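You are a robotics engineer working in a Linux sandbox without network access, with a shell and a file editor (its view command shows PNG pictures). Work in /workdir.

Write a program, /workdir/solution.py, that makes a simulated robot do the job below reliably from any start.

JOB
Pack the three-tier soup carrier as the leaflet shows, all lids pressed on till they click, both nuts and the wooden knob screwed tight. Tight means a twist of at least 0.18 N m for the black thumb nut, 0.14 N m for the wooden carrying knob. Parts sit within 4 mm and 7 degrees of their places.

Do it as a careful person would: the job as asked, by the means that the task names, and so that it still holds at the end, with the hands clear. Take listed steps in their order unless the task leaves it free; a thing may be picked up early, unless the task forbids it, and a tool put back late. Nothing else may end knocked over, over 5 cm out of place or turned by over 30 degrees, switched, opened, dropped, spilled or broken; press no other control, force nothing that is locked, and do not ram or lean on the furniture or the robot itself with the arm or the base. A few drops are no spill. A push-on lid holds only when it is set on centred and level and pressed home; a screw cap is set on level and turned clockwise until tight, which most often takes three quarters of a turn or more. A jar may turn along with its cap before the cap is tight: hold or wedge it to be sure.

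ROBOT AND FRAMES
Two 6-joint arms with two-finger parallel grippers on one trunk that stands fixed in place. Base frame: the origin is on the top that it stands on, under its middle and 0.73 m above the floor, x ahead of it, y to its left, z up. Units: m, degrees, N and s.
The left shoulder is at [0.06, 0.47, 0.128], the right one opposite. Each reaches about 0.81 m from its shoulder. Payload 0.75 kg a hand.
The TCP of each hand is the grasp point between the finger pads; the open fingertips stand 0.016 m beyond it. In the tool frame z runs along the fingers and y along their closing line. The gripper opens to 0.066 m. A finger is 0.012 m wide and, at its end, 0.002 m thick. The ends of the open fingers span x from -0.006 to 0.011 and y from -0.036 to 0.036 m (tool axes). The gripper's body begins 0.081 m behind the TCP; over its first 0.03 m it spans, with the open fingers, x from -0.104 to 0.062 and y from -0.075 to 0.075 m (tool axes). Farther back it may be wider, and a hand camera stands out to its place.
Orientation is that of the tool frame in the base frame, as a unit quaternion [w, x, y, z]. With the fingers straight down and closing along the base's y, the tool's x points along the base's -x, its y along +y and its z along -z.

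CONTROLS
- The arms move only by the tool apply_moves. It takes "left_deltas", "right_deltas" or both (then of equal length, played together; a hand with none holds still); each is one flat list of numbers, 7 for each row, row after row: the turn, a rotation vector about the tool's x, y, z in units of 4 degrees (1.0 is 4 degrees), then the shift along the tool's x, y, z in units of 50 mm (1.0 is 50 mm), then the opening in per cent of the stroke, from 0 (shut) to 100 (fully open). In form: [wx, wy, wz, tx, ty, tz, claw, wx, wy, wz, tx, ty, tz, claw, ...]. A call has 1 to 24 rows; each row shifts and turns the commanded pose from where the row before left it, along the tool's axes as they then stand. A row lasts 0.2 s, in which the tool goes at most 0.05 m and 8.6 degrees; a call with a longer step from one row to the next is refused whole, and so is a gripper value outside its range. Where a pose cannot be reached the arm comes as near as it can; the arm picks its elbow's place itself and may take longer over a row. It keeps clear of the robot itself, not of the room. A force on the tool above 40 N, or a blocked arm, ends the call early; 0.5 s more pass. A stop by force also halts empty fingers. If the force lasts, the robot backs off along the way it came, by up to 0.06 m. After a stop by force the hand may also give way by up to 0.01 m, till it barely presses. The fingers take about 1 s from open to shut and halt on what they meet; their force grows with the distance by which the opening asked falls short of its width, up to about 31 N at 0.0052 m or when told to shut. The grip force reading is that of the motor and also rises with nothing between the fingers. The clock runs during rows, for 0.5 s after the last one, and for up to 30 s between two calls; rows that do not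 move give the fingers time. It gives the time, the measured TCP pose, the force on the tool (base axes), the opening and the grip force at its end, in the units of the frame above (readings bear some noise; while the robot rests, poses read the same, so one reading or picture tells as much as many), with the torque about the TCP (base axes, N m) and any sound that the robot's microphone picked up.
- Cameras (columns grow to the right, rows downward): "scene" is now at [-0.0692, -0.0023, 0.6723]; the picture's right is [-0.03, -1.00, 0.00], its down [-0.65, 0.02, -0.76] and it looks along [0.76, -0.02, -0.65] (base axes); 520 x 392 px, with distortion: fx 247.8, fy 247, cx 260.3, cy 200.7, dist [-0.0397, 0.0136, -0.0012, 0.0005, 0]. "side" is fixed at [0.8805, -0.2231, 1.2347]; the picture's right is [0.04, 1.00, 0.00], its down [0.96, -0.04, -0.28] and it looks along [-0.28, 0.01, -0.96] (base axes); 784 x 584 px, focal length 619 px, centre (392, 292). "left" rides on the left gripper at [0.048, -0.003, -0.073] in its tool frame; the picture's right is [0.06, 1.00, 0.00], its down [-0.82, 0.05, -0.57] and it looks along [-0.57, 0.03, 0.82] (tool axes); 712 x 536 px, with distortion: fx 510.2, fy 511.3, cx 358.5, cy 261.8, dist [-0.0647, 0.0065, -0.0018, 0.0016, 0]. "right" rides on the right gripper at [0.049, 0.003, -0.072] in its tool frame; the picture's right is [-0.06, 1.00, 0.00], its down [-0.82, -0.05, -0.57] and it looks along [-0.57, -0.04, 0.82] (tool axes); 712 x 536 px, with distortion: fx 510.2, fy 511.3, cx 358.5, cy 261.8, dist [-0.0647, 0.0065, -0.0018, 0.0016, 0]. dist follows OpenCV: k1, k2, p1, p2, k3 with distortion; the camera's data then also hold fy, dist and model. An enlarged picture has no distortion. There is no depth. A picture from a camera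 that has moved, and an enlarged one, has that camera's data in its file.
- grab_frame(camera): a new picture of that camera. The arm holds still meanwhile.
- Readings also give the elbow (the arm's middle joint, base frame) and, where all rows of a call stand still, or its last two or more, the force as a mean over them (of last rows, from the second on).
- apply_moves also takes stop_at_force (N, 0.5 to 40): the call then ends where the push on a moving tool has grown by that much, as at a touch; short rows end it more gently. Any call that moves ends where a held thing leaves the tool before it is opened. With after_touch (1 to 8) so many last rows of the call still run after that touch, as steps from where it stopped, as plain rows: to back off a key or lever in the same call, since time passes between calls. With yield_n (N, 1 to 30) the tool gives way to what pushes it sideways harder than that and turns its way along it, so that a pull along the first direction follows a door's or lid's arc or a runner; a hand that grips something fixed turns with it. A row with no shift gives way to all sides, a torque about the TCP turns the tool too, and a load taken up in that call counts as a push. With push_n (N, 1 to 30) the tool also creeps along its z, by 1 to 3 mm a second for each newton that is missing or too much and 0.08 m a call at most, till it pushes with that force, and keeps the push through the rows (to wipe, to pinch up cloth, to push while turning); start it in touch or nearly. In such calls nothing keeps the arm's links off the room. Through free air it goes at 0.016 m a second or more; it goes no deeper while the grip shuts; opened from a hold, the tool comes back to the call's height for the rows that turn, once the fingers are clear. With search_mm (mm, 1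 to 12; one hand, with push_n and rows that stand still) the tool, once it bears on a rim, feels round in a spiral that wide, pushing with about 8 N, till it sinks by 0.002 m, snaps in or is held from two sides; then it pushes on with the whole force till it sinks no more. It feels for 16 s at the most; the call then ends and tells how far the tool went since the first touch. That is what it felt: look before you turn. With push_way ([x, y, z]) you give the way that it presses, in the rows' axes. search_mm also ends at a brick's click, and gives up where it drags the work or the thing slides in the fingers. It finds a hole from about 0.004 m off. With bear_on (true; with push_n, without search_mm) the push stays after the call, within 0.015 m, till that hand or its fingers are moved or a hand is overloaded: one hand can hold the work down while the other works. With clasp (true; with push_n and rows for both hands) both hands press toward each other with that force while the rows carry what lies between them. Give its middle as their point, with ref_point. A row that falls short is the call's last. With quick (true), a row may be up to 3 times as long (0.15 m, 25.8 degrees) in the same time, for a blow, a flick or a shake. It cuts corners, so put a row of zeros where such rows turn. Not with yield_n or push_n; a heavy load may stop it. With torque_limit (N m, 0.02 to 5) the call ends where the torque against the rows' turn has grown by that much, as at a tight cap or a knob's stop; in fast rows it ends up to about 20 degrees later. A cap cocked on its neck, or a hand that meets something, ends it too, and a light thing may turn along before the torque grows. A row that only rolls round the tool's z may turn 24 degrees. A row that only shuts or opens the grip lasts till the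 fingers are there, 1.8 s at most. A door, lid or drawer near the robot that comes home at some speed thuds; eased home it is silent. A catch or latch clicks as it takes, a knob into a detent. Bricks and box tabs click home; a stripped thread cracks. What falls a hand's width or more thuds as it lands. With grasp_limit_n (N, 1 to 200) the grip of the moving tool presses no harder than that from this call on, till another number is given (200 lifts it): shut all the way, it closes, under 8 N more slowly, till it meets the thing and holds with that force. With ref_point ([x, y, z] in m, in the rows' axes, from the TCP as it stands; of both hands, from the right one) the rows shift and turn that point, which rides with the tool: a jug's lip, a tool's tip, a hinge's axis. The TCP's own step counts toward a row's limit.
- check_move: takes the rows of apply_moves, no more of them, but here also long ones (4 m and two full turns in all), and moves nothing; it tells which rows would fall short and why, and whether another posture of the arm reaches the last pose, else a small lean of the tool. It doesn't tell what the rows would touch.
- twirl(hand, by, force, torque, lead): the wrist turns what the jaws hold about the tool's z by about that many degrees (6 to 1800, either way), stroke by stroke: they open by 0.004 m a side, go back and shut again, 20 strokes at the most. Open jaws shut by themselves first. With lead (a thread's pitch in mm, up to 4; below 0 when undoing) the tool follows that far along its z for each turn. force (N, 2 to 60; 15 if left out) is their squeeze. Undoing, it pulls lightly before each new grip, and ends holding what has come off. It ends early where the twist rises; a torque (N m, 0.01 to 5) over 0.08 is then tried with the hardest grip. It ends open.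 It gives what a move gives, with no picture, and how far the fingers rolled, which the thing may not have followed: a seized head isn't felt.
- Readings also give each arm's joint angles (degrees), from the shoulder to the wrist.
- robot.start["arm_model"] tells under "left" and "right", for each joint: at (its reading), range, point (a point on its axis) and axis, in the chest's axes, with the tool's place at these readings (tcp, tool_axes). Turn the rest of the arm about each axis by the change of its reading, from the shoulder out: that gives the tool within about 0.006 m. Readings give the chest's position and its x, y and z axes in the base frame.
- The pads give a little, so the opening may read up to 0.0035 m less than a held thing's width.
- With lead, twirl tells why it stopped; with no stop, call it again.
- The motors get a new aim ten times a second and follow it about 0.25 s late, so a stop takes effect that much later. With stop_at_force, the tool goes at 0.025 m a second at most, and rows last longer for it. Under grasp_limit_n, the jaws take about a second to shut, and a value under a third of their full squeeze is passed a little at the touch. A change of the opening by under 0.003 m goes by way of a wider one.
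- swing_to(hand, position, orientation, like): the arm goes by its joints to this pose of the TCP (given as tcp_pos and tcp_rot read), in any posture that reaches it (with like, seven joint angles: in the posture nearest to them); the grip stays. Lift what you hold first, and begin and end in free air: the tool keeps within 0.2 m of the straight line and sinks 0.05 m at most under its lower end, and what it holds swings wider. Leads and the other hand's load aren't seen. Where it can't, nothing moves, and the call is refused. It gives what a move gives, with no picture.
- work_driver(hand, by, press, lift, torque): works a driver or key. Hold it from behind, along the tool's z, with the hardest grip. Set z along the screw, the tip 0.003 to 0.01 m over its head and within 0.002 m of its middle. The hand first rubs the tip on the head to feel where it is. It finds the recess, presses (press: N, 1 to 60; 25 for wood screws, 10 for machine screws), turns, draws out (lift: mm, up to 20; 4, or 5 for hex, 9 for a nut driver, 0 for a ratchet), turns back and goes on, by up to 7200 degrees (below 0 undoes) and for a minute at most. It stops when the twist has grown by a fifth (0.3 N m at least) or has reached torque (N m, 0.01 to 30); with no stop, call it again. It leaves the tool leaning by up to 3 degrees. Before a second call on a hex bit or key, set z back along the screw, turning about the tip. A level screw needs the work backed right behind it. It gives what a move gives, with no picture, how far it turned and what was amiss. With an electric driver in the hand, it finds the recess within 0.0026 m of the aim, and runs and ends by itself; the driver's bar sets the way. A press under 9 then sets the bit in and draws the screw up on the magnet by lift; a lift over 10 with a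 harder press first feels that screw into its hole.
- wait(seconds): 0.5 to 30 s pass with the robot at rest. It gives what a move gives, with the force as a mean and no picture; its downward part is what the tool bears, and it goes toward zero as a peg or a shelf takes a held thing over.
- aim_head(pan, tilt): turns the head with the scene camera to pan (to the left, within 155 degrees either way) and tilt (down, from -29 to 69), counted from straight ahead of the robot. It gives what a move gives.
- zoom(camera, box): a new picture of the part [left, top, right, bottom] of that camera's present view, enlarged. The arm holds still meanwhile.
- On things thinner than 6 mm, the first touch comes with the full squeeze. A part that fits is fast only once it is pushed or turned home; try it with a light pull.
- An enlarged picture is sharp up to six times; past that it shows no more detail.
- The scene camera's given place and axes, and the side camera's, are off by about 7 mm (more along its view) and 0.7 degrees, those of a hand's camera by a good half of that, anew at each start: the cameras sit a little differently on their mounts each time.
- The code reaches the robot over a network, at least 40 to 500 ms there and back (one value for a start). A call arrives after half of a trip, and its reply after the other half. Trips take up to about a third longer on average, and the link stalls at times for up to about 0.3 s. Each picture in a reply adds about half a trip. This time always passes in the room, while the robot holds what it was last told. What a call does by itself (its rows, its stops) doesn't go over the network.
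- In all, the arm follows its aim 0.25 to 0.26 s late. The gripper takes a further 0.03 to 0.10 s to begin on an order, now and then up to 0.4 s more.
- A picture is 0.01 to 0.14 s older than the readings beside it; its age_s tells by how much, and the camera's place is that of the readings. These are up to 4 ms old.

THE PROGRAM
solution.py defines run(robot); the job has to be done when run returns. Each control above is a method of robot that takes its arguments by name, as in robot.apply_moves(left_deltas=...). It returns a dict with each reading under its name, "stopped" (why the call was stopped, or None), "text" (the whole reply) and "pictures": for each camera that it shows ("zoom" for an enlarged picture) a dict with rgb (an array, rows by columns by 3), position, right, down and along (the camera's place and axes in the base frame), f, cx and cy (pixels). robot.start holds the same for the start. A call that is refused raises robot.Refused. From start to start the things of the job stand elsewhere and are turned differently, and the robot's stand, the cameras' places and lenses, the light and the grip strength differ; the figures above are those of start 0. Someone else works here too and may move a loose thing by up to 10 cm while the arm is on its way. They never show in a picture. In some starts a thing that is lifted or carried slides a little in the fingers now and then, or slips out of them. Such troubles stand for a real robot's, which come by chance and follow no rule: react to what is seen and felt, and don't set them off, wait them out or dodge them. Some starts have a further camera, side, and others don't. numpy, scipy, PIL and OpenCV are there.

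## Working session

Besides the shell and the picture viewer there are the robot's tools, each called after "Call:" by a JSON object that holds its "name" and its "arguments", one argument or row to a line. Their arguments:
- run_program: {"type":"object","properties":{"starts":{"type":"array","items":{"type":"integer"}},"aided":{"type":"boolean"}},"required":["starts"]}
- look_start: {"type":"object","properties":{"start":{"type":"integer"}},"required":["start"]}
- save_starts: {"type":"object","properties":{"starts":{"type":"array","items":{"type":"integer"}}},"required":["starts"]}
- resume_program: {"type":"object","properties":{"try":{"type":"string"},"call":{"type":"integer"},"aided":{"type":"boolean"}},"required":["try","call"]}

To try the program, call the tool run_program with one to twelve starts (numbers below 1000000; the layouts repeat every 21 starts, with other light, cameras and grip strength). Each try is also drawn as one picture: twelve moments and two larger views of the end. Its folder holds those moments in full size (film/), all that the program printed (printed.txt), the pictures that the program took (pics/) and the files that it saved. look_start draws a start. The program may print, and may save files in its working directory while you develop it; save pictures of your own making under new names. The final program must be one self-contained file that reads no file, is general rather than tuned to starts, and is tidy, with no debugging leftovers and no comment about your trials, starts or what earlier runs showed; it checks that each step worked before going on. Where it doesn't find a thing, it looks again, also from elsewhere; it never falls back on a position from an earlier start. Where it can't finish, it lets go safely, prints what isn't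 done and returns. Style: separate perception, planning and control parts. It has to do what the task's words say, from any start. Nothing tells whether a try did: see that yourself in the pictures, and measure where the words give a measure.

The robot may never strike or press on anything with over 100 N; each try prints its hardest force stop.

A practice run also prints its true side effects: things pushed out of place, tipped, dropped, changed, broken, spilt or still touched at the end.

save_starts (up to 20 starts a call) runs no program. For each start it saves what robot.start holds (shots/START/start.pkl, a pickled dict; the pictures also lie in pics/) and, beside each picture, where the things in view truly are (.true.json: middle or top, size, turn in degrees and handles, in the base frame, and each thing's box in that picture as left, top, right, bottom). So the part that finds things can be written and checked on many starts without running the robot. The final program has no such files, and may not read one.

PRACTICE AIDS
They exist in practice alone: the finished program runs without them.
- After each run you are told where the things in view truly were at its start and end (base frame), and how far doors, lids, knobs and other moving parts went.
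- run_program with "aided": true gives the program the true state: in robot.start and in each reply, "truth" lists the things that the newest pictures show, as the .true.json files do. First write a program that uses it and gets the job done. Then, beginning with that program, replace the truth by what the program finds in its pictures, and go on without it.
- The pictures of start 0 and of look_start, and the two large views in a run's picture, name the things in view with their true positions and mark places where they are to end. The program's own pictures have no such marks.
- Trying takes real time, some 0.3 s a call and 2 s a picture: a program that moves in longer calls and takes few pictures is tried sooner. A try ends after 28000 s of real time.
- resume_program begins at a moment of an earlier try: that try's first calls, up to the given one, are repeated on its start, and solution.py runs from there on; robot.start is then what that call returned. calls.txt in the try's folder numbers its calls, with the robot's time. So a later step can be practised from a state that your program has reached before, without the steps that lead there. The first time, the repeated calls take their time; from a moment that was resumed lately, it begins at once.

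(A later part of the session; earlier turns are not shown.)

```bash
cd /workdir && cat src/d_vision.py src/e_belief.py
```

```text
from c_parts import *

# =============================================================================
# Perception: pictures
# =============================================================================

# Ranges of hue (degrees), saturation and brightness, the last as a share of the table's.
COLOURS = {
    "blue": ((195, 250), (0.12, 1), (0.1, 1)), "green": ((58, 120), (0.35, 1), (0.1, 0.8)),
    "red": ((0, 22), (0.45, 1), (0.3, 1)), "orange": ((16, 29), (0.4, 1), (0.9, 3)),
    "crust": ((33, 41), (0.45, 0.7), (0.7, 1.4)), "yellow": ((41, 62), (0.45, 1), (0.35, 1.3)),
    "chutney": ((75, 150), (0.1, 1), (0.3, 1.3)), "brown": ((15, 31), (0.3, 0.85), (0.15, 0.7)),
    "wood": ((26, 36), (0.35, 0.6), (0.65, 1.3)), "black": (None, (0, 0.3), (0, 0.55)),
    "grey": (None, (0, 0.35), (0, 0.8)), "steel": (None, (0, 0.13), (0.4, 9)), "white": (None, (0, 0.25), (0.6, 9))}
TABLE_TINT = np.array([1.0, 0.955, 0.84])
OPPONENT_COLOURS = np.array([[0.33, 0.34, 0.33], [0.8, -0.8, 0], [0.35, 0.35, -0.7]], np.float32)
DIRECTIONS = 12
FINEST_GRAIN = 0.3 * MM
HAND_MARGIN = 0.8 * MM
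GOOD_FIT = 0.5
SCATTER = np.vstack([np.zeros(6), 1.3 * np.random.default_rng(0).normal(size=(19, 6))])


class Pinhole:
    """A picture without distortion: rgb, f, centre and the camera's pose."""

    @property
    def eye(self):
        return self.pose[:3, 3]

    @property
    def size(self):
        return np.array(self.rgb.shape[1::-1])

    def depth(self, points):
        return (points - self.eye) @ self.pose[:3, 2]

    def project(self, points):
        return (points - self.eye) @ self.pose[:3, :2] * self.f / np.maximum(self.depth(points), MM)[..., None] + self.centre

    def shows(self, points, border=2):
        pixels = self.project(points)
        return np.all((pixels > border) & (pixels < self.size - 1 - border), -1) & (self.depth(points) > 0.02)

    def ray(self, pixel):
        return self.pose[:3, :3] @ np.r_[(pixel - self.centre) / self.f, 1]

    def at_height(self, pixel, height):
        ray = self.ray(pixel)
        return self.eye + ray * (height - self.eye[2]) / min(ray[2], -0.01)

    def bounds(self, points, border):
        """The corners of the part of the picture that holds the points."""
        pixels = self.project(points)
        return [np.clip(corner, 0, self.size).astype(int) for corner in (pixels.min(0) - border, pixels.max(0) + border)]


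class View(Pinhole):
    """A picture, with the arms' joints and openings at its time."""

    def __init__(self, picture, camera, postures):
        self.camera, self.postures = camera, postures
        self.f, self.centre = picture["f"], np.array([picture["cx"], picture["cy"]]) - 0.5
        self.rgb = np.asarray(picture["rgb"], np.uint8)
        if np.any(picture.get("dist", 0)):
            lens, plain = (np.array([[self.f, 0, self.centre[0]], [0, fy, self.centre[1]], [0, 0, 1]])
                           for fy in (picture.get("fy", self.f), self.f))
            maps = cv2.initUndistortRectifyMap(lens, np.array(picture["dist"]), None, plain, self.size, cv2.CV_32FC1)
            self.rgb = cv2.remap(self.rgb, *maps, cv2.INTER_CUBIC, borderMode=cv2.BORDER_REPLICATE)
        self.pose = read_camera_pose(picture)
        self.robot = []

    def whole(self, scale):
        """The whole picture as a patch of about that scale."""
        patch = whole_patch(self, min(round(2 * np.log2(scale)), 0))
        patch.pose = self.pose
        return patch

    def visible(self, points, things):
        """Tells which points are in the picture and hidden neither by things nor by the robot."""
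        seen = self.shows(points)
        for solids, margin in ((things, {}), (self.robot, {"margin": HAND_MARGIN})):
            for shape, pose in solids:
                if seen.any():
                    seen[seen] = ~shape.hides(pose, self.eye, points[seen], **margin)
        return seen


def read_camera_pose(picture):
    u, _, v = np.linalg.svd(np.c_[picture["right"], picture["down"], picture["along"]])
    return make_pose(picture["position"], u @ v)


def table_colour(views, spots):
    """The table's colour as one camera shows it, from the paler half of its lit spots."""
    pixels = np.vstack([view.rgb[tuple(view.project(spots[view.shows(spots)]).astype(int).T[::-1])]
                        for view in views]).astype(float)
    pixels = pixels[pixels.max(1) > 0.6 * np.percentile(pixels.max(1), 80)]
    saturation = 1 - pixels.min(1) / pixels.max(1)
    return np.median(pixels[saturation < np.median(saturation)], 0)


def edge_weight(gx, gy, normal):
    """How clearly colour gradients show an edge with that normal, from 0 to 1."""
    nx, ny = normal[..., :1], normal[..., 1:]
    strength = np.maximum(norm(gx * nx + gy * ny) - 1.5 * norm(gy * nx - gx * ny) - 0.5, 0)
    return strength / (strength + 2.5)


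class Patch(Pinhole):
    """A part of a view, scaled down, in which edges and colours are sought."""

    def __init__(self, view, low, high, scale):
        self.view, self.pose = view, view.pose
        self.rgb = cv2.resize(view.rgb[low[1]:high[1], low[0]:high[0]].astype(np.float32), None,
                              fx=scale, fy=scale, interpolation=cv2.INTER_AREA)
        self.f, self.centre = view.f * scale, (view.centre - low + 0.5) * scale - 0.5
        smooth = cv2.transform(cv2.GaussianBlur(self.rgb, (0, 0), 0.8), OPPONENT_COLOURS)
        self.gradients = [cv2.Sobel(smooth, -1, dx, 1 - dx, scale=1 / 8) for dx in (1, 0)]
        self.maps = {}

    def visible(self, points, things):
        """Tells which points the patch shows past the things; with None for things, all count as shown."""
        return np.ones(len(points), bool) if things is None else self.view.visible(points, things) & self.shows(points)

    def outline(self, shape, pose, things, spacing):
        """The visible edge points of a shape, their pixels, their normals there, and their share of all."""
        points, tangents = shape.edges(pose, self.eye, spacing * norm(apply(pose, shape.middle) - self.eye) / self.f)
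        own = ~shape.hides(pose, self.eye, points)
        seen = self.visible(points[own], things)
        points, tangents = points[own][seen], tangents[own][seen]
        pixels = self.project(points)
        normals = unit(self.project(points + 1e-4 * tangents) - pixels)[:, ::-1] * [1, -1]
        return points, pixels, normals, len(points) / max(len(seen), 1)

    def peaks(self, pixels, normals, reach):
        """The offsets and weights of the clearest edges along each normal."""
        steps = np.arange(-reach - 0.5, reach + 0.6, 0.5)
        places = (pixels[:, None] + steps[:, None] * normals[:, None]).astype(np.float32)
        gx, gy = (cv2.remap(g, places, None, cv2.INTER_CUBIC) for g in self.gradients)
        slope = norm(gx * normals[:, None, :1] + gy * normals[:, None, 1:])
        before, here, after = slope[:, :-2], slope[:, 1:-1], slope[:, 2:]
        weights = edge_weight(gx, gy, normals[:, None])[:, 1:-1] * ((here > before) & (here >= after))
        offsets = steps[1:-1] + 0.25 * (before - after) / np.minimum(before + after - 2 * here, -1e-6)
        best = np.argsort(-weights, 1)[:, :4]
        return np.take_along_axis(offsets, best, 1), np.take_along_axis(weights, best, 1)

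    def map(self, key):
        """How well each pixel shows a colour (by name) or an edge (by the number of its direction)."""
        if key not in self.maps:
            if key in COLOURS:
                balanced = self.rgb * (TABLE_TINT / self.view.camera.table_colour).astype(np.float32)
                channels = cv2.split(cv2.cvtColor(cv2.GaussianBlur(balanced, (0, 0), 0.8), cv2.COLOR_RGB2HSV))
                excess = 0
                for channel, limits, slack in zip(channels, COLOURS[key], (5, 0.1, 0.12)):
                    if limits:
                        off = np.abs(wrap(channel - np.mean(limits), 360)) - np.ptp(limits) / 2
                        excess = excess + (np.maximum(off, 0) / slack) ** 2
                self.maps[key] = np.exp(-excess)
            else:
                normal = rot_z(key * np.pi / DIRECTIONS)[:2, 0].astype(np.float32)
                self.maps[key] = cv2.GaussianBlur(edge_weight(*self.gradients, normal), (0, 0), 1)
        return self.maps[key]

    def sweep(self, keys, pixels, reach):
        """The sum of the maps at the pixels, for each shift of them within reach."""
        total = np.zeros((2 * reach + 1, 2 * reach + 1), np.float32)
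        for key, (x, y) in zip(keys, np.rint(pixels).astype(int) - reach):
            piece = self.map(key)[max(y, 0):max(y + len(total), 0), max(x, 0):max(x + len(total), 0)]
            top, left = max(-y, 0), max(-x, 0)
            total[top:top + piece.shape[0], left:left + piece.shape[1]] += piece
        return total

    def sweep_edges(self, pixels, normals, reach):
        keys = np.rint(np.arctan2(normals[:, 1], normals[:, 0]) * DIRECTIONS / np.pi).astype(int) % DIRECTIONS
        return self.sweep(keys, pixels, reach) / max(len(pixels), 1)

    def sweep_colours(self, kind, pose, things, reach):
        """How well the colours of a thing agree with the picture, for each shift within reach."""
        agreement = np.ones((2 * reach + 1, 2 * reach + 1))
        for colour, points in kind.paints.items():
            points = apply(pose, points)
            points = points[~kind.shape.hides(pose, self.eye, points) & self.visible(points, things)]
            agreement *= (self.sweep([colour] * len(points), self.project(points), reach) + 0.5) / (len(points) + 1)
        return agreement ** (1 / max(len(kind.paints), 1))


@functools.lru_cache(maxsize=3)
def whole_patch(view, half_octaves):
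    return Patch(view, np.zeros(2, int), view.size, 2 ** (half_octaves / 2))


def in_the_way(view, things, middle, radius):
    """Those of the things that may hide something of a ball."""
    way, span = unit(middle - view.eye), norm(middle - view.eye)
    offsets = [apply(pose, shape.middle) - view.eye for shape, pose in things]
    return [thing for thing, offset in zip(things, offsets)
            if norm(offset - way * np.clip(offset @ way, 0, span)) < thing[0].radius + radius]


def patch_around(view, kind, pose, border, grain):
    """The patch that shows a thing with a border, at about grain a pixel; None if it is out of view."""
    points = apply(pose, kind.surface[::3])
    points = points[view.shows(points)]
    if len(points) < 8:
        return None
    pixel = np.median(view.depth(points)) / view.f
    scale = min(pixel / grain, 1.0)
    return Patch(view, *view.bounds(points, border / pixel + 10 / scale), scale)


def top_shift(scores):
    """The best score of a sweep and its shift."""
    row, column = np.unravel_index(scores.argmax(), scores.shape)
    return scores[row, column], np.array([column, row]) - len(scores) // 2


def rough_shift(view, kind, pose, prior, things):
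    """The likeliest change of a pose that puts the thing's outline on edges of the view, and its covariance."""
    middle = apply(pose, kind.shape.middle)
    across = (view.pose[:3, :2] - np.outer(view.pose[:3, 2], (view.project(middle) - view.centre) / view.f)).T
    across = across @ lever(middle - pose[:3, 3])[:3]
    spread = across @ prior @ across.T
    radius = 3.5 * np.sqrt(np.linalg.eigvalsh(spread)[1])
    patch = radius > 5 * MM and patch_around(view, kind, pose, radius, max(radius / 25, kind.shape.radius / 70))
    if not patch:
        return np.zeros(6), prior
    pixel = max(patch.depth(middle), 0.05) / patch.f
    reach = int(radius / pixel) + 1
    _, pixels, normals, _ = patch.outline(kind.shape, pose, things, 4)
    shifts = np.stack(np.meshgrid(*[np.arange(-reach, reach + 1) * pixel] * 2), -1)
    penalty = 0.006 * np.sum(shifts @ np.linalg.inv(spread) * shifts, -1)
    shift = top_shift(patch.sweep_edges(pixels, normals, reach) - penalty)[1] * pixel
    gain = prior @ across.T @ np.linalg.inv(spread + np.eye(2) * MM ** 2)
    return gain @ shift, prior - gain @ across @ prior


def descend(edges, stiffness, change, steps, widths):
    """From each first step, seeks the step that puts the outline on edges; returns the best one's results."""
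    slopes, offsets, weights = edges
    for width in widths:
        shares = weights * np.exp(-0.5 * ((offsets - (steps @ slopes.T)[..., None]) / width) ** 2)
        matched = np.sqrt(shares.max(2))
        shares /= (shares.sum(2, keepdims=True) + 0.15) * 2 * width
        information = slopes.T * shares.sum(2)[:, None] @ slopes
        pull = np.sum(shares * offsets, 2) @ slopes - stiffness @ change
        steps = np.linalg.solve(information + stiffness, pull[..., None])[..., 0]
    best = np.argmax(matched.sum(1) - np.sum((steps + change) @ stiffness * (steps + change), 1))
    return steps[best], information[best], matched[best].mean()


class Fit:
    """The pose near a given one at which a thing's edges best match some views.

    quality tells how much of the visible outline lies on edges, seen how much of it is visible.
    """

    def __init__(self, views, kind, pose, prior, things, finest=FINEST_GRAIN):
        self.quality = self.seen = self.surprise = 0.0
        middle = apply(pose, kind.shape.middle)
        self.kind, self.things = kind, {view: in_the_way(view, things, middle, kind.shape.radius + 0.02) for view in views}
        self.change, spread = rough_shift(views[0], kind, pose, prior, self.things[views[0]])
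        stiffness = np.linalg.inv(prior)
        scatter = SCATTER @ np.linalg.cholesky(spread).T
        doubt = np.sqrt(np.trace(spread[:3, :3]) / 3) + np.sqrt(np.trace(spread[3:5, 3:5]) / 4) * kind.shape.radius
        finest = max(finest, kind.shape.radius / 300)
        for grain, reach, spacing, steps, widths in (
                (max(min(doubt / 3, kind.shape.radius / 25, 1.2 * MM), finest), 9, 5, scatter, (3, 2.4, 1.9, 1.5, 1.2, 1, 1)),
                (finest, 4, 4, scatter[:1], (1.6, 1.2, 1.0, 0.85, 0.7, 0.7))):
            self.pose = changed(pose, self.change)
            self.patches = [patch for view in views if (patch := patch_around(view, kind, self.pose, 2 * MM, grain))]
            edges = self.measure(reach, spacing)
            if len(edges[0]) < 10:
                self.quality = self.seen = 0.0
                return
            step, self.information, self.quality = descend(edges, stiffness, self.change, steps, widths)
            self.change = self.change + step
        self.pose = changed(pose, self.change)
        self.surprise = np.sqrt(self.change @ stiffness @ self.change)

    @property
    def good(self):
        return self.quality > GOOD_FIT and self.seen > 0.15 and self.surprise < 5

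    @property
    def absent(self):
        return self.quality < GOOD_FIT / 2 and self.seen > 0.6

    def measure(self, reach, spacing):
        """For each outline point, how it moves across its edge with the pose, and the edges near it."""
        rows, self.seen = [(np.zeros((0, 6)), np.zeros((0, 4)), np.zeros((0, 4)))], 0.0
        for patch in self.patches:
            points, pixels, normals, share = patch.outline(self.kind.shape, self.pose, self.things[patch.view], spacing)
            if len(points):
                pull = np.c_[normals * patch.f, -np.sum(normals * (pixels - patch.centre), 1)]
                pull = pull @ patch.pose[:3, :3].T / patch.depth(points)[:, None]
                rows.append((np.c_[pull, np.cross(points - self.pose[:3, 3], pull)], *patch.peaks(pixels, normals, reach)))
                self.seen += share
        return [np.vstack(column) for column in zip(*rows)]

    def colour(self):
        """How well the thing's colours agree with the views at the fitted pose."""
        return np.mean([patch.sweep_colours(self.kind, self.pose, self.things[patch.view], 0)[0, 0]
                        for patch in self.patches] or [0.0])


def align(view, things):
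    """The camera pose, turned by up to some degrees, at which the things best match the view."""
    patch = view.whole(0.35)
    best = (0.0, view.pose)
    for roll in np.arange(-8, 8.1, 1.0) * DEG:
        patch.pose = view.pose @ make_pose(axes=rot_z(roll))
        pixels, normals = (np.vstack(column) for column in zip(
            *(patch.outline(shape, pose, [], 4)[1:3] for shape, pose in things)))
        if len(pixels) > 40:
            score, shift = top_shift(patch.sweep_edges(pixels, normals, int(0.2 * patch.f)))
            middle = pixels.mean(0)
            turn = np.cross(unit(patch.ray(middle + shift)), unit(patch.ray(middle)))
            best = max(best, (score, changed(patch.pose, np.r_[0, 0, 0, turn])), key=rank)
    return best


def best_turn(view, kind, pose):
    """The pose, turned about its own axis, at which a thing with a round body best matches the view."""
    patch = view.whole(view.depth(pose[:3, 3]) / view.f / (1.5 * MM))
    return max((pose @ make_pose(axes=rot_z(turn)) for turn in np.arange(0, kind.period, 5 * DEG)),
               key=lambda turned: patch.sweep_edges(*patch.outline(kind.shape, turned, None, 4)[1:3], 8).max())
from d_vision import *

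# =============================================================================
# Perception: what is known of the arms, the cameras and the things
# =============================================================================

USUAL_TORQUES = np.array([0, 6.0, 3.5, 0, 0.2, 0])
DRIFT_SPAN = 0.5


def sigmas(across, height, tilt, turn):
    """The uncertainty of a pose, from millimetres and degrees."""
    return np.array([across * MM, across * MM, height * MM, tilt * DEG, tilt * DEG, turn * DEG])


class Placed:
    """Something with an uncertain pose, fixed to a parent or else to the table."""

    parent = None
    first_sigmas = np.zeros(6)

    def __init__(self, relative=None, parent=None):
        self.relative, self.parent = relative, parent

    @property
    def pose(self):
        return self.parent.pose @ self.relative if self.parent else self.relative

    def slopes(self, size):
        """How the pose changes with the filter's unknowns."""
        if self.parent:
            axes = self.parent.pose[:3, :3]
            slopes = lever(axes @ self.relative[:3, 3]) @ self.parent.slopes(size)
        else:
            axes, slopes = np.eye(3), np.zeros((6, size))
        slopes[:, self.slots] = np.kron(np.eye(2), axes)
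        return slopes

    def correct(self, change):
        if self.relative is not None:
            self.relative = changed(self.relative, change)


class Thing(Placed):
    """One thing of a kind. guise is what it looks like while a grip deforms it."""

    seated, guise = False, None

    def __init__(self, kind):
        super().__init__()
        self.kind, self.name, self.grips_tried = kind, kind.name, []

    @property
    def found(self):
        return self.relative is not None and (not isinstance(self.parent, Thing) or self.parent.found)

    @property
    def middle(self):
        return apply(self.pose, self.kind.shape.middle)

    def rides_on(self, other):
        return self is other or self.parent is other or isinstance(self.parent, Thing) and self.parent.rides_on(other)


class Camera(Placed):
    def __init__(self, name, relative, parent=None):
        super().__init__(relative, parent)
        self.name, self.read_mount, self.table_colour = name, relative, None
        self.first_sigmas = sigmas(5, 5, 0.4, 0.4) if parent else sigmas(9, 9, 0.7, 0.7)


class ArmModel:
    """Where a hand truly is, given the joint readings q.

    The unknowns are the joints' offsets, their give under load, the base's
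    pose, and a remainder that drifts as the arm moves.
    """

    drift_sigmas = sigmas(0.2, 0.2, 0.04, 0.04)
    first_sigmas = np.r_[np.array([1, 0.5, 0.5, 3, 3, 3]) * DEG, np.array([0, 0.05, 0.1, 0.3, 0.3, 0]) * DEG,
                         sigmas(7, 4, 0.4, 0.1), drift_sigmas]

    def __init__(self, chain, q):
        self.chain, self.q, self.opening, self.load = chain, q, FULL_OPENING, None
        self.errors = np.zeros(len(self.first_sigmas))
        self.correct(self.errors)

    def correct(self, change):
        self.errors = self.errors + change
        shoulder = make_pose(self.chain.shoulder)
        self.base = changed(shoulder, self.errors[12:18]) @ inverse(shoulder)
        self.pose = self.tool(self.q)

    def strain(self, q):
        return self.chain.weight_torques(q, self.load) - USUAL_TORQUES

    def offsets(self, q):
        return self.errors[:6] + self.errors[6:12] * self.strain(q)

    def tool(self, q):
        return changed(self.base @ self.chain.tool(q + self.offsets(q)), self.errors[18:])

    def joints(self, tool):
        """The readings at which the tool truly has that pose, or None if it cannot."""
        q = self.chain.joints(inverse(self.base) @ changed(tool, -self.errors[18:]))
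        if q is not None:
            q = q - self.offsets(q - self.errors[:6])
            if np.all((q > JOINT_LOW) & (q < JOINT_HIGH)):
                return q
        return None

    def lowered(self, q, depth):
        """The posture in which the shoulder alone has taken the tool down by depth."""
        return q - SHOULDER * depth / self.chain.jacobian(q)[2, 1]

    def slopes(self, size):
        jacobian = self.chain.jacobian(self.q + self.offsets(self.q))
        slopes = np.zeros((6, size))
        slopes[:, self.slots] = np.c_[jacobian, jacobian * self.strain(self.q),
                                      lever(self.pose[:3, 3] - self.chain.shoulder), np.eye(6)]
        return slopes

    def solids(self):
        """The hand's and the arm's shapes, each with its pose."""
        return [*hand_solids(self.pose, self.opening), (Shape(Balls(self.chain.bones(self.q), LINK_RADIUS)), self.base)]


class Filter:
    """An extended Kalman filter over the errors of all its members."""

    def __init__(self, members):
        self.members, self.size = members, 0
        for member in members:
            member.slots = slice(self.size, self.size + len(member.first_sigmas))
            self.size = member.slots.stop
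        self.covariance = np.diag(np.concatenate([member.first_sigmas for member in members]) ** 2)

    def loosen(self, member, spread):
        self.covariance[member.slots, member.slots] += np.diag(spread ** 2)

    def forget(self, member, spread):
        self.covariance[member.slots] = self.covariance[:, member.slots] = 0
        self.loosen(member, spread)

    def move(self, arm, q, opening):
        kept = np.exp(-norm(q - arm.q) / DRIFT_SPAN)
        drift = slice(arm.slots.stop - 6, arm.slots.stop)
        self.covariance[drift] *= kept
        self.covariance[:, drift] *= kept
        self.covariance[drift, drift] += np.diag(arm.drift_sigmas ** 2) * (1 - kept ** 2)
        arm.q, arm.opening = q, opening
        arm.correct(np.r_[np.zeros(18), (kept - 1) * arm.errors[18:]])

    def between(self, one, other):
        """How one pose changes against another with the unknowns."""
        slopes = one.slopes(self.size)
        return slopes - lever(one.pose[:3, 3] - other.pose[:3, 3]) @ other.slopes(self.size) if other else slopes

    def doubt(self, one, other):
        """The standard deviations of one pose against another."""
        slopes = self.between(one, other)
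        return np.sqrt(np.diag(slopes @ self.covariance @ slopes.T))

    def attach(self, thing, parent):
        """Makes a thing ride with a new parent from where it is."""
        origin = parent.pose if parent else np.eye(4)
        transition = np.eye(self.size)
        transition[thing.slots] = np.kron(np.eye(2), origin[:3, :3].T) @ self.between(thing, parent)
        self.covariance = transition @ self.covariance @ transition.T
        thing.relative, thing.parent = inverse(origin) @ thing.pose, parent

    def update(self, slopes, prior, change, information):
        """Takes in a change that was fitted under a prior, with the information that the fit had."""
        cross = self.covariance @ slopes.T
        correction = cross @ np.linalg.solve(prior, change)
        gained = cross @ np.linalg.solve(np.eye(len(change)) + information @ prior, information) @ cross.T
        self.covariance -= (gained + gained.T) / 2
        for member in self.members:
            member.correct(correction[member.slots])

    def measure(self, slopes, change, noise):
        """Takes in a measured change."""
        prior = slopes @ self.covariance @ slopes.T + np.diag(noise ** 2)
        self.update(slopes, prior, change, np.diag(1e4 / noise ** 2))
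```

```bash
cd /workdir && cat src/f_world.py src/b_kinematics.py; sed -n 148,162p src/h_grips.py
```

```text
from e_belief import *

# =============================================================================
# Perception: finding and following the things
# =============================================================================

TABLE_LOW, TABLE_HIGH = np.array([0.12, -0.6]), np.array([0.78, 0.6])
SEARCH_CELL = 0.11
ROUGHNESS = {BOARD: 1.5, LEAFLET: 3.0, SPOON: 0.4, HELD_SPOON: 1.5, HOLDER: 0.5, ROLL: 0.3, KNOB: 0.25}
TABLE_SPOTS = grid(TABLE_LOW, TABLE_HIGH, SEARCH_CELL)


def fit_noise(view, thing):
    """The covariance of the errors that every fit has, however many edges it uses."""
    way = thing.middle - view.eye
    blur = ROUGHNESS.get(thing.kind, 0.12) * MM + 0.2 * norm(way) / view.f
    lean = blur / thing.kind.shape.radius
    noise = np.diag(np.repeat([blur, lean], 3) ** 2)
    noise[:3, :3] += np.outer(way, way) * (1.5 * lean) ** 2
    to_origin = lever(thing.pose[:3, 3] - thing.middle)
    return to_origin @ noise @ to_origin.T


class World:
    """All things, arms and cameras, with one filter over their errors."""

    def __init__(self, arms, cameras):
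        self.arms, self.cameras = arms, cameras
        self.things = [Thing(kind) for kind in (BOARD, LEAFLET, RESTS, HELD_SPOON, *PART_KINDS) for _ in range(kind.count)]
        self.filter = Filter([*arms.values(), *cameras.values(), *self.things])

    def of(self, *kinds):
        return [thing for thing in self.things if thing.kind in kinds]

    def known(self):
        return [thing for thing in self.things if thing.found]

    def solids(self, but=None):
        return [(thing.kind.shape, thing.pose) for thing in self.known() if thing is not but and thing.kind is not BOARD]

    def off_board(self, spots):
        """How far spots lie outside the nearer board; below 0 is inside."""
        overs = [np.abs((spots - board.pose[:2, 3]) @ board.pose[:2, :2]) - BOARD_HALF for board in self.of(BOARD) if board.found]
        gaps = [norm(np.maximum(over, 0)) + np.minimum(over.max(-1), 0) for over in overs]
        return np.min([np.ones(spots.shape[:-1]), *gaps], 0)

    def rests(self, kind, spot, axes):
        """The poses in which a thing with these axes may have come to rest near a spot."""
        gap = self.off_board(spot[:2])
        out = np.r_[self.off_board(spot[:2] + 1e-6 * np.eye(2)) - gap, 0] / 1e-6
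        foot = max(kind.foot, 0.012)
        if kind in (BOARD, LEAFLET):
            ways = [(0, np.zeros(3))]
        else:
            ways = [(height, np.zeros(3)) for height, fits in ((BOARD_TOP, gap < 0.008), (0, gap > foot - 0.012)) if fits]
            if -0.008 < gap < foot + 0.012:
                ways += [(BOARD_TOP / span, np.cross(UP, out) * np.arcsin(BOARD_TOP / (span * foot)))
                         for span in (1.1, 1.4, 1.9)]
        if kind is YOKE:
            ways += [(BOARD_TOP + 0.008, axes[:, 1] * lean * DEG) for lean in (0, 5, -5)]
        return [make_pose([*spot[:2], height - (kind.surface @ axes[2]).min()], rotation(lean) @ axes)
                for height, lean in ways]

    def stands_flat(self, kind, pose):
        level = BOARD_TOP * (pose[2, 3] > BOARD_TOP / 2)
        return kind is not SPOON and abs(pose[2, 3] - level) < 2.5 * MM and tilt_of(pose) < 2.5 * MM / kind.radius

    def place(self, thing, pose, view):
        """Starts afresh with a thing that a view shows at a pose."""
        if self.stands_flat(thing.kind, pose):
            level = BOARD_TOP * (pose[2, 3] > BOARD_TOP / 2)
            pose = make_pose(view.at_height(view.project(pose[:3, 3]), level), rot_z(yaw_of(pose)))
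            spread = sigmas(60, 0.2, 0.15, 5)
        else:
            spread = sigmas(60, 3, 0.15 / thing.kind.shape.radius, 8)
        thing.relative, thing.parent = pose, None
        self.filter.forget(thing, spread)
        across = np.linalg.svd([thing.middle - view.eye])[2][1:] @ lever(thing.middle - thing.pose[:3, 3])[:3]
        self.filter.measure(across @ self.filter.between(thing, view.camera), np.zeros(2), np.full(2, 2 * MM))

    def note_seated(self, thing, relative):
        """A part in its seat is level with what it rests on, and at a known height over that."""
        thing.seated = True
        if thing.kind not in (ROLL, SPOON):
            change = np.r_[relative[2, 3] - thing.relative[2, 3], np.cross(thing.relative[:3, 2], UP)[:2]]
            self.filter.measure(np.eye(self.filter.size)[thing.slots][2:5], change, sigmas(0, 0.5, 0.2, 0)[2:5])

    def enter(self, view):
        """Takes over the postures of a view, and gives it the camera's pose and the robot's shapes."""
        for side, (q, opening) in view.postures.items():
            self.filter.move(self.arms[side], q, opening)
        view.pose = view.camera.pose
        view.robot = [(shape, pose) for arm in self.arms.values() for shape, pose in arm.solids()
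                      if arm is not view.camera.parent or shape in FINGERS.values()]

    def shown_share(self, view, thing):
        """The share of a thing that lies in a view and is not hidden by others."""
        others = in_the_way(view, self.solids(but=thing), thing.middle, thing.kind.shape.radius)
        return view.visible(apply(thing.pose, thing.kind.surface[::5]), others).mean()

    @contextlib.contextmanager
    def looking_back(self):
        """Puts the arms back to their present postures after work on earlier views."""
        present = [(arm, arm.q, arm.opening) for arm in self.arms.values()]
        yield
        for posture in present:
            self.filter.move(*posture)

    def observe(self, view, things):
        """Learns from how the things look in a view, from the plainest on; returns the fit of each."""
        def plainness(thing):
            share = view.visible(apply(thing.pose, thing.kind.surface[::5]), []).mean()
            return share ** 2 * thing.kind.shape.radius ** 0.3 / ROUGHNESS.get(thing.kind, 0.12)

        self.enter(view)
        fits = {}
        for thing in sorted(things, key=plainness, reverse=True):
            self.enter(view)
            slopes = self.filter.between(thing, view.camera)
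            prior = slopes @ self.filter.covariance @ slopes.T + fit_noise(view, thing)
            fits[thing] = fit = Fit([view], thing.guise or thing.kind, thing.pose, prior, self.solids(but=thing))
            if fit.good:
                self.filter.update(slopes, prior, fit.change, fit.information)
        self.enter(view)
        return fits

    def find_bearings(self, view):
        """Learns roughly where a hand's camera points."""
        self.enter(view)
        _, pose = align(view, [(thing.kind.shape, thing.pose) for thing in self.known()])
        board = self.of(BOARD)[0]
        spot = view.at_height(view.centre, 0)
        moved = difference(view.pose @ inverse(pose) @ make_pose(spot), make_pose(spot))
        seen = np.kron(np.eye(2), view.pose[:3, :3].T)[[0, 1, 5]]
        slopes = seen @ lever(spot - board.pose[:3, 3]) @ self.filter.between(board, view.camera)
        self.filter.measure(slopes, seen @ moved, np.array([5 * MM, 5 * MM, 1.2 * DEG]))

    def glimpses(self, view, kind, spots, stances):
        """Yields a score, a middle and axes wherever the view hints at a thing near one of the spots."""
        for spot, axes in itertools.product(spots[np.argsort(spots @ view.pose[:2, 2])], stances):
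            pose = make_pose([*spot, BOARD_TOP / 2 - (kind.surface @ axes[2]).min()], axes)
            middle = apply(pose, kind.shape.middle)
            if view.shows(middle, -SEARCH_CELL / 2 * view.f / norm(middle - view.eye)):
                patch = view.whole(view.depth(middle) / view.f / max(kind.shape.radius / 30, 1.2 * MM))
                reach = int(0.6 * SEARCH_CELL * patch.f / patch.depth(middle))
                scores = patch.sweep_colours(kind, pose, None, reach)
                if scores.max() > 0.4:
                    scores = scores * patch.sweep_edges(*patch.outline(kind.shape, pose, None, 4)[1:3], reach)
                    tops = (scores == cv2.dilate(scores, np.ones((15, 15)))) & (scores > max(0.6 * scores.max(), 0.05))
                    for row, column in np.argwhere(tops)[:6]:
                        pixel = patch.project(middle) + [column - reach, row - reach]
                        yield scores[row, column], patch.at_height(pixel, middle[2]), axes

    def examine(self, views, kind, middle, stances):
        """Fits a thing that the first view shows at about middle; returns its match, from 0 to 1, and its pose."""
        things, first = self.solids(), views[0]
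        points = apply(make_pose(middle - kind.shape.middle), kind.surface[::4])
        worth = {view: view.visible(points, in_the_way(view, things, middle, kind.shape.radius)).mean() for view in views[1:]}
        views = [first, *sorted((view for view in worth if worth[view] > 0.4), key=worth.get)[-4:]]
        lean = 0.12 / kind.shape.radius if len(views) > 1 else 0.7
        prior = np.diag(sigmas(3, 2.5 if kind in PART_KINDS and len(views) > 1 else 0.3, lean if kind in PART_KINDS else 0.01, 8) ** 2)
        matches = [(0.0, None)]
        for axes in stances:
            for pose in self.rests(kind, middle, axes):
                there = apply(pose, kind.shape.middle)
                pose = shifted(pose, first.at_height(first.project(middle), there[2]) - there)
                if kind.foot and kind.period:
                    pose = best_turn(first, kind, pose)
                fit = Fit(views, kind, pose, prior, things, 0.7 * MM)
                if fit.seen > 0.3:
                    likely = 1 if self.stands_flat(kind, pose) else 0.96
                    matches.append((likely * fit.quality * np.sqrt(fit.colour()) * min(fit.seen, 1) ** 0.25, fit.pose))
        return max(matches, key=rank)

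    def has_room(self, kind, middle):
        points = middle + np.vstack([[0, 0, 0], ring(kind.shape.high[:2].min() / MM / 2, 0, 8)])
        return all(thing.kind.bulk.distance(apply(inverse(thing.pose), points), 0.01) > 0 for thing in self.known()
                   if thing.kind not in (BOARD, HOLDER, RESTS) or kind is BOARD)

    def search(self, kind, views, spots, stances, jointly):
        """Seeks the missing things of a kind near the spots; returns those that it found.

        Hints are examined in all views jointly, or else in the one that gave them.
        """
        missing = [thing for thing in self.of(kind) if not thing.found]
        for view in views:
            self.enter(view)
        hints = sorted(((*hint, view) for view in views for hint in self.glimpses(view, kind, spots, stances)),
                       key=rank, reverse=True)
        tried, matches, found = [], [], []
        for _, middle, axes, view in hints:
            repeats = sum(norm(middle - other) < 0.015 for other in tried)
            if len(tried) < 5 + 3 * len(missing) and repeats < 2 and self.has_room(kind, middle):
                tried.append(middle)
                others = [other for other in views if jointly and other is not view]
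                matches.append((*self.examine([view, *others], kind, middle, [axes]), view))
        for score, pose, view in sorted(matches, key=rank, reverse=True):
            if score > kind.match and len(found) < len(missing) and self.has_room(kind, apply(pose, kind.shape.middle)):
                found.append(missing[len(found)])
                self.enter(view)
                self.place(found[-1], pose, view)
        for view in views if jointly else ():
            self.observe(view, found)
        return found

    def sketch(self, overview, tiles):
        """Finds what the head's camera shows."""
        self.search(BOARD, [overview], TABLE_SPOTS, [rot_z(turn * DEG) for turn in (-4, 0, 4)], False)
        self.search(LEAFLET, [overview], TABLE_SPOTS, [rot_z(turn * DEG) for turn in range(-18, 19, 3)], False)
        for tile in tiles:
            self.observe(tile, self.known())
        for kind in (HELD_SPOON if kind is SPOON else kind for kind in PART_KINDS):
            self.search(kind, tiles, TABLE_SPOTS, kind.stances(), False)

    def calibrate(self, views):
        """Learns the arms' errors from how their cameras see the things that plainly stand flat."""
        marks = [thing for thing in self.known() if self.stands_flat(thing.kind, thing.pose)]

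        def wealth(view):
            self.enter(view)
            return view.visible(np.array([thing.middle for thing in marks]), []).sum()

        for view in sorted(views, key=lambda view: (view.camera.parent is None, wealth(view)), reverse=True):
            self.enter(view)
            if self.filter.doubt(view.camera, None)[3:].max() > 2 * DEG:
                self.find_bearings(view)
            self.observe(view, marks)
        self.refine(views, marks)

    def review(self, views):
        """Fits each part to all views at once, and gives up those that they do not bear out."""
        for view in views:
            self.enter(view)
        for thing in (thing for thing in self.known() if thing.kind not in (BOARD, LEAFLET)):
            pose, middle, thing.relative = thing.pose, thing.middle, None
            first = max((view for view in views if not view.camera.parent),
                        key=lambda view: view.shows(apply(pose, thing.kind.surface)).mean())
            others = [view for view in views if view.camera.parent]
            score, fitted = self.examine([first, *others], thing.kind, middle, [rot_z(yaw_of(pose))])
            if score > thing.kind.match:
                self.place(thing, fitted, first)
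        self.refine(views, self.known())

    def refine(self, views, things):
        """Goes through the views once more, from the present estimate."""
        self.filter.covariance *= 5
        for thing in things:
            flat = self.stands_flat(thing.kind, thing.pose)
            self.filter.forget(thing, sigmas(2, 0.2, 0.15, 2) if flat else sigmas(2, 2, 0.1 / thing.kind.shape.radius, 2))
        for view in views:
            self.observe(view, things)

    def complete(self, views, spots=TABLE_SPOTS):
        """Seeks all missing things in the views. The yoke's rests lie where it is first seen."""
        with self.looking_back():
            for kind, toppled in itertools.product(PART_KINDS, (False, True)):
                if kind is SPOON and self.of(HELD_SPOON):
                    self.find_spoon(views)
                elif not all(thing.found for thing in self.of(kind)) and not (toppled and kind.radius > 0.03):
                    self.search(kind, views, spots, kind.stances(toppled), True)
        rests, yoke = self.of(RESTS, YOKE)
        if yoke.found and not rests.found:
            rests.relative = yoke.pose

    def find_spoon(self, views):
        """Seeks the spoon and its holder as one thing, and then follows each on its own."""
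        holder, spoon = self.of(HELD_SPOON, SPOON)
        if holder.found or self.search(HELD_SPOON, views, TABLE_SPOTS, HELD_SPOON.stances(), True):
            holder.kind, spoon.parent, spoon.relative = HOLDER, holder, np.eye(4)
            self.filter.forget(spoon, sigmas(1, 0.3, 2, 4))
            self.filter.attach(spoon, None)
            for view in views:
                self.observe(view, [spoon])
from a_geometry import *

# -----------------------------------------------------------------------------
# The arms and the hands
# -----------------------------------------------------------------------------

UPPER_ARM = np.array([0.05955, 0.0, 0.3])
FOREARM = 0.3
WRIST_TO_TCP = 0.19974
TOOL_AXES = rot_y(np.pi / 2)
JOINT_LOW = np.array([-120, -23, 21, -150, 8, -172]) * DEG
JOINT_HIGH = np.array([120, 68, 168, 150, 121, 172]) * DEG
SHOULDER, WRIST_ROLL = np.eye(6)[[1, 5]]
LINK_RADIUS = 0.04
BONE_SHARES = np.vstack([np.linspace([1, 0, 0], [0, 1, 0], 7, endpoint=False), np.linspace([0, 1, 0], [0, 0, 1], 9)])
CAMERA_IN_TOOL = np.array([0.048, 0.0, -0.073])
CAMERA_PITCH = 35 * DEG
FULL_OPENING = 0.0659
TIP = np.array([0.004, 0.0, 0.0155])

# Sections through a finger: its z, its span in x, and its span in y from the tip's inner face.
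FINGER_SECTIONS = ((15.5, (-1.2, 9.2), (0, 1.8)), (-33, (-19, 18.5), (4.5, 23.5)),
                   (-42, (-24, 28), (5.5, 26)), (-55, (-29, 29), (7, 27)), (-81, (-22, 22), (7, 27)))


def finger_shape(sign):
    corners = [[(x, sign * y, z) for x in xs for y in ys] for z, xs, ys in FINGER_SECTIONS]
    return Shape(Hull(np.vstack(corners[:2])), Hull(np.vstack(corners[1:])))


def slab(outline, half_width):
    return Hull([(x, y, z) for x, z in outline for y in (-half_width, half_width)])


FINGERS = {sign: finger_shape(sign) for sign in (1, -1)}
PALM = Shape(
    Hull([(x * sx, y * sy, z) for x, y, z in ((22, 75, -81), (22, 75, -112), (24, 25, -81), (33, 25, -122))
          for sx in (1, -1) for sy in (1, -1)]),
    slab([(40, -79), (53, -70), (62, -83), (49, -92)], 12),
    slab([(-101.5, -95.7), (-63.5, -113.5), (-73, -134), (-111, -116.5)], 22),
    slab([(-25, -112), (-66, -120), (-73, -140), (-25, -150)], 16),
    box((-32, 32), (-30, 30), (-175, -120)))


def hand_solids(tool, opening):
    """The shapes of a hand, each with its pose."""
    return [(shape, tool @ make_pose([0, sign * opening / 2, 0])) for sign, shape in FINGERS.items()] + [(PALM, tool)]


class Chain:
    """The nominal kinematics of one arm, with the same joint signs on both sides."""

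    def __init__(self, shoulder):
        self.shoulder = np.array(shoulder, float)

    def links(self, q):
        """The tool's pose, and a point on and the direction of each joint's axis."""
        waist = rot_z(q[0])
        upper = waist @ rot_y(q[1])
        fore = upper @ rot_y(q[2] - np.pi / 2)
        rolled = fore @ rot_x(q[3])
        hand = rolled @ rot_y(q[4])
        elbow = self.shoulder + upper @ UPPER_ARM
        wrist = elbow + fore[:, 0] * FOREARM
        tool = make_pose(wrist + hand[:, 0] * WRIST_TO_TCP, hand @ rot_x(q[5]) @ TOOL_AXES)
        points = np.array([self.shoulder, self.shoulder, elbow, wrist, wrist, wrist])
        axes = np.array([UP, waist[:, 1], waist[:, 1], fore[:, 0], rolled[:, 1], hand[:, 0]])
        return tool, points, axes

    def tool(self, q):
        return self.links(q)[0]

    def bones(self, q):
        """Points along the upper arm and the forearm."""
        return BONE_SHARES @ self.links(q)[1][1:4]

    def jacobian(self, q):
        tool, points, axes = self.links(q)
        return np.vstack([np.cross(axes, tool[:3, 3] - points).T, axes.T])

    def weight_torques(self, q, load=None):
        """The torque of gravity on each joint; load is (mass, place in the tool frame)."""
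        tool, points, axes = self.links(q)
        masses = [(0.8, 0.3 * points[1] + 0.7 * points[2], 2), (0.85, 0.4 * points[2] + 0.6 * points[3], 3),
                  (0.95, apply(tool, [0, 0, -0.13]), 6)]
        if load is not None:
            masses.append((load[0], apply(tool, load[1]), 6))
        torques = np.zeros(6)
        for mass, place, count in masses:
            arms = place - points[:count]
            torques[:count] += 9.81 * mass * (arms[:, 0] * axes[:count, 1] - arms[:, 1] * axes[:count, 0])
        return torques

    def joints(self, tool):
        """The elbow-up joint angles for a tool pose, or None if it is out of reach."""
        hand = tool[:3, :3] @ TOOL_AXES.T
        wrist = tool[:3, 3] - hand[:, 0] * WRIST_TO_TCP - self.shoulder
        span, upper = norm(wrist), norm(UPPER_ARM)
        if not 0.05 < span < upper + FOREARM:
            return None
        crook = np.arctan2(UPPER_ARM[0], UPPER_ARM[2])
        waist = np.arctan2(wrist[1], wrist[0])
        lift = np.arccos((upper ** 2 + span ** 2 - FOREARM ** 2) / (2 * upper * span))
        shoulder = np.arctan2(norm(wrist[:2]), wrist[2]) - lift - crook
        elbow = np.arccos((span ** 2 - upper ** 2 - FOREARM ** 2) / (2 * upper * FOREARM)) + crook
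        rest = (rot_z(waist) @ rot_y(shoulder + elbow - np.pi / 2)).T @ hand
        return np.array([waist, shoulder, elbow, np.arctan2(rest[1, 0], -rest[2, 0]),
                         np.arccos(np.clip(rest[0, 0], -1, 1)), np.arctan2(rest[0, 1], rest[0, 2])])
def first_stop(world, thing):
    """The stop at which a thing is taken, with the fingers less wide apart if there is no room otherwise."""
    rooms = rooms_without(world, thing)
    stop = Stop(rooms, thing.kind, thing.pose)
    if stop.costs.min() > 5:
        narrow = Stop(rooms, thing.kind, thing.pose, SPREAD_TO_LEAVE)
        narrow.costs += 1.5
        stop = min(stop, narrow, key=lambda option: option.costs.min())
    np.add.at(stop.costs, thing.grips_tried, 0.6)
    return stop


def last_stop(rooms, seat):
    """The stop at which a part is let go at its seat, no higher above it than need be."""
    best = (np.inf, None)
```

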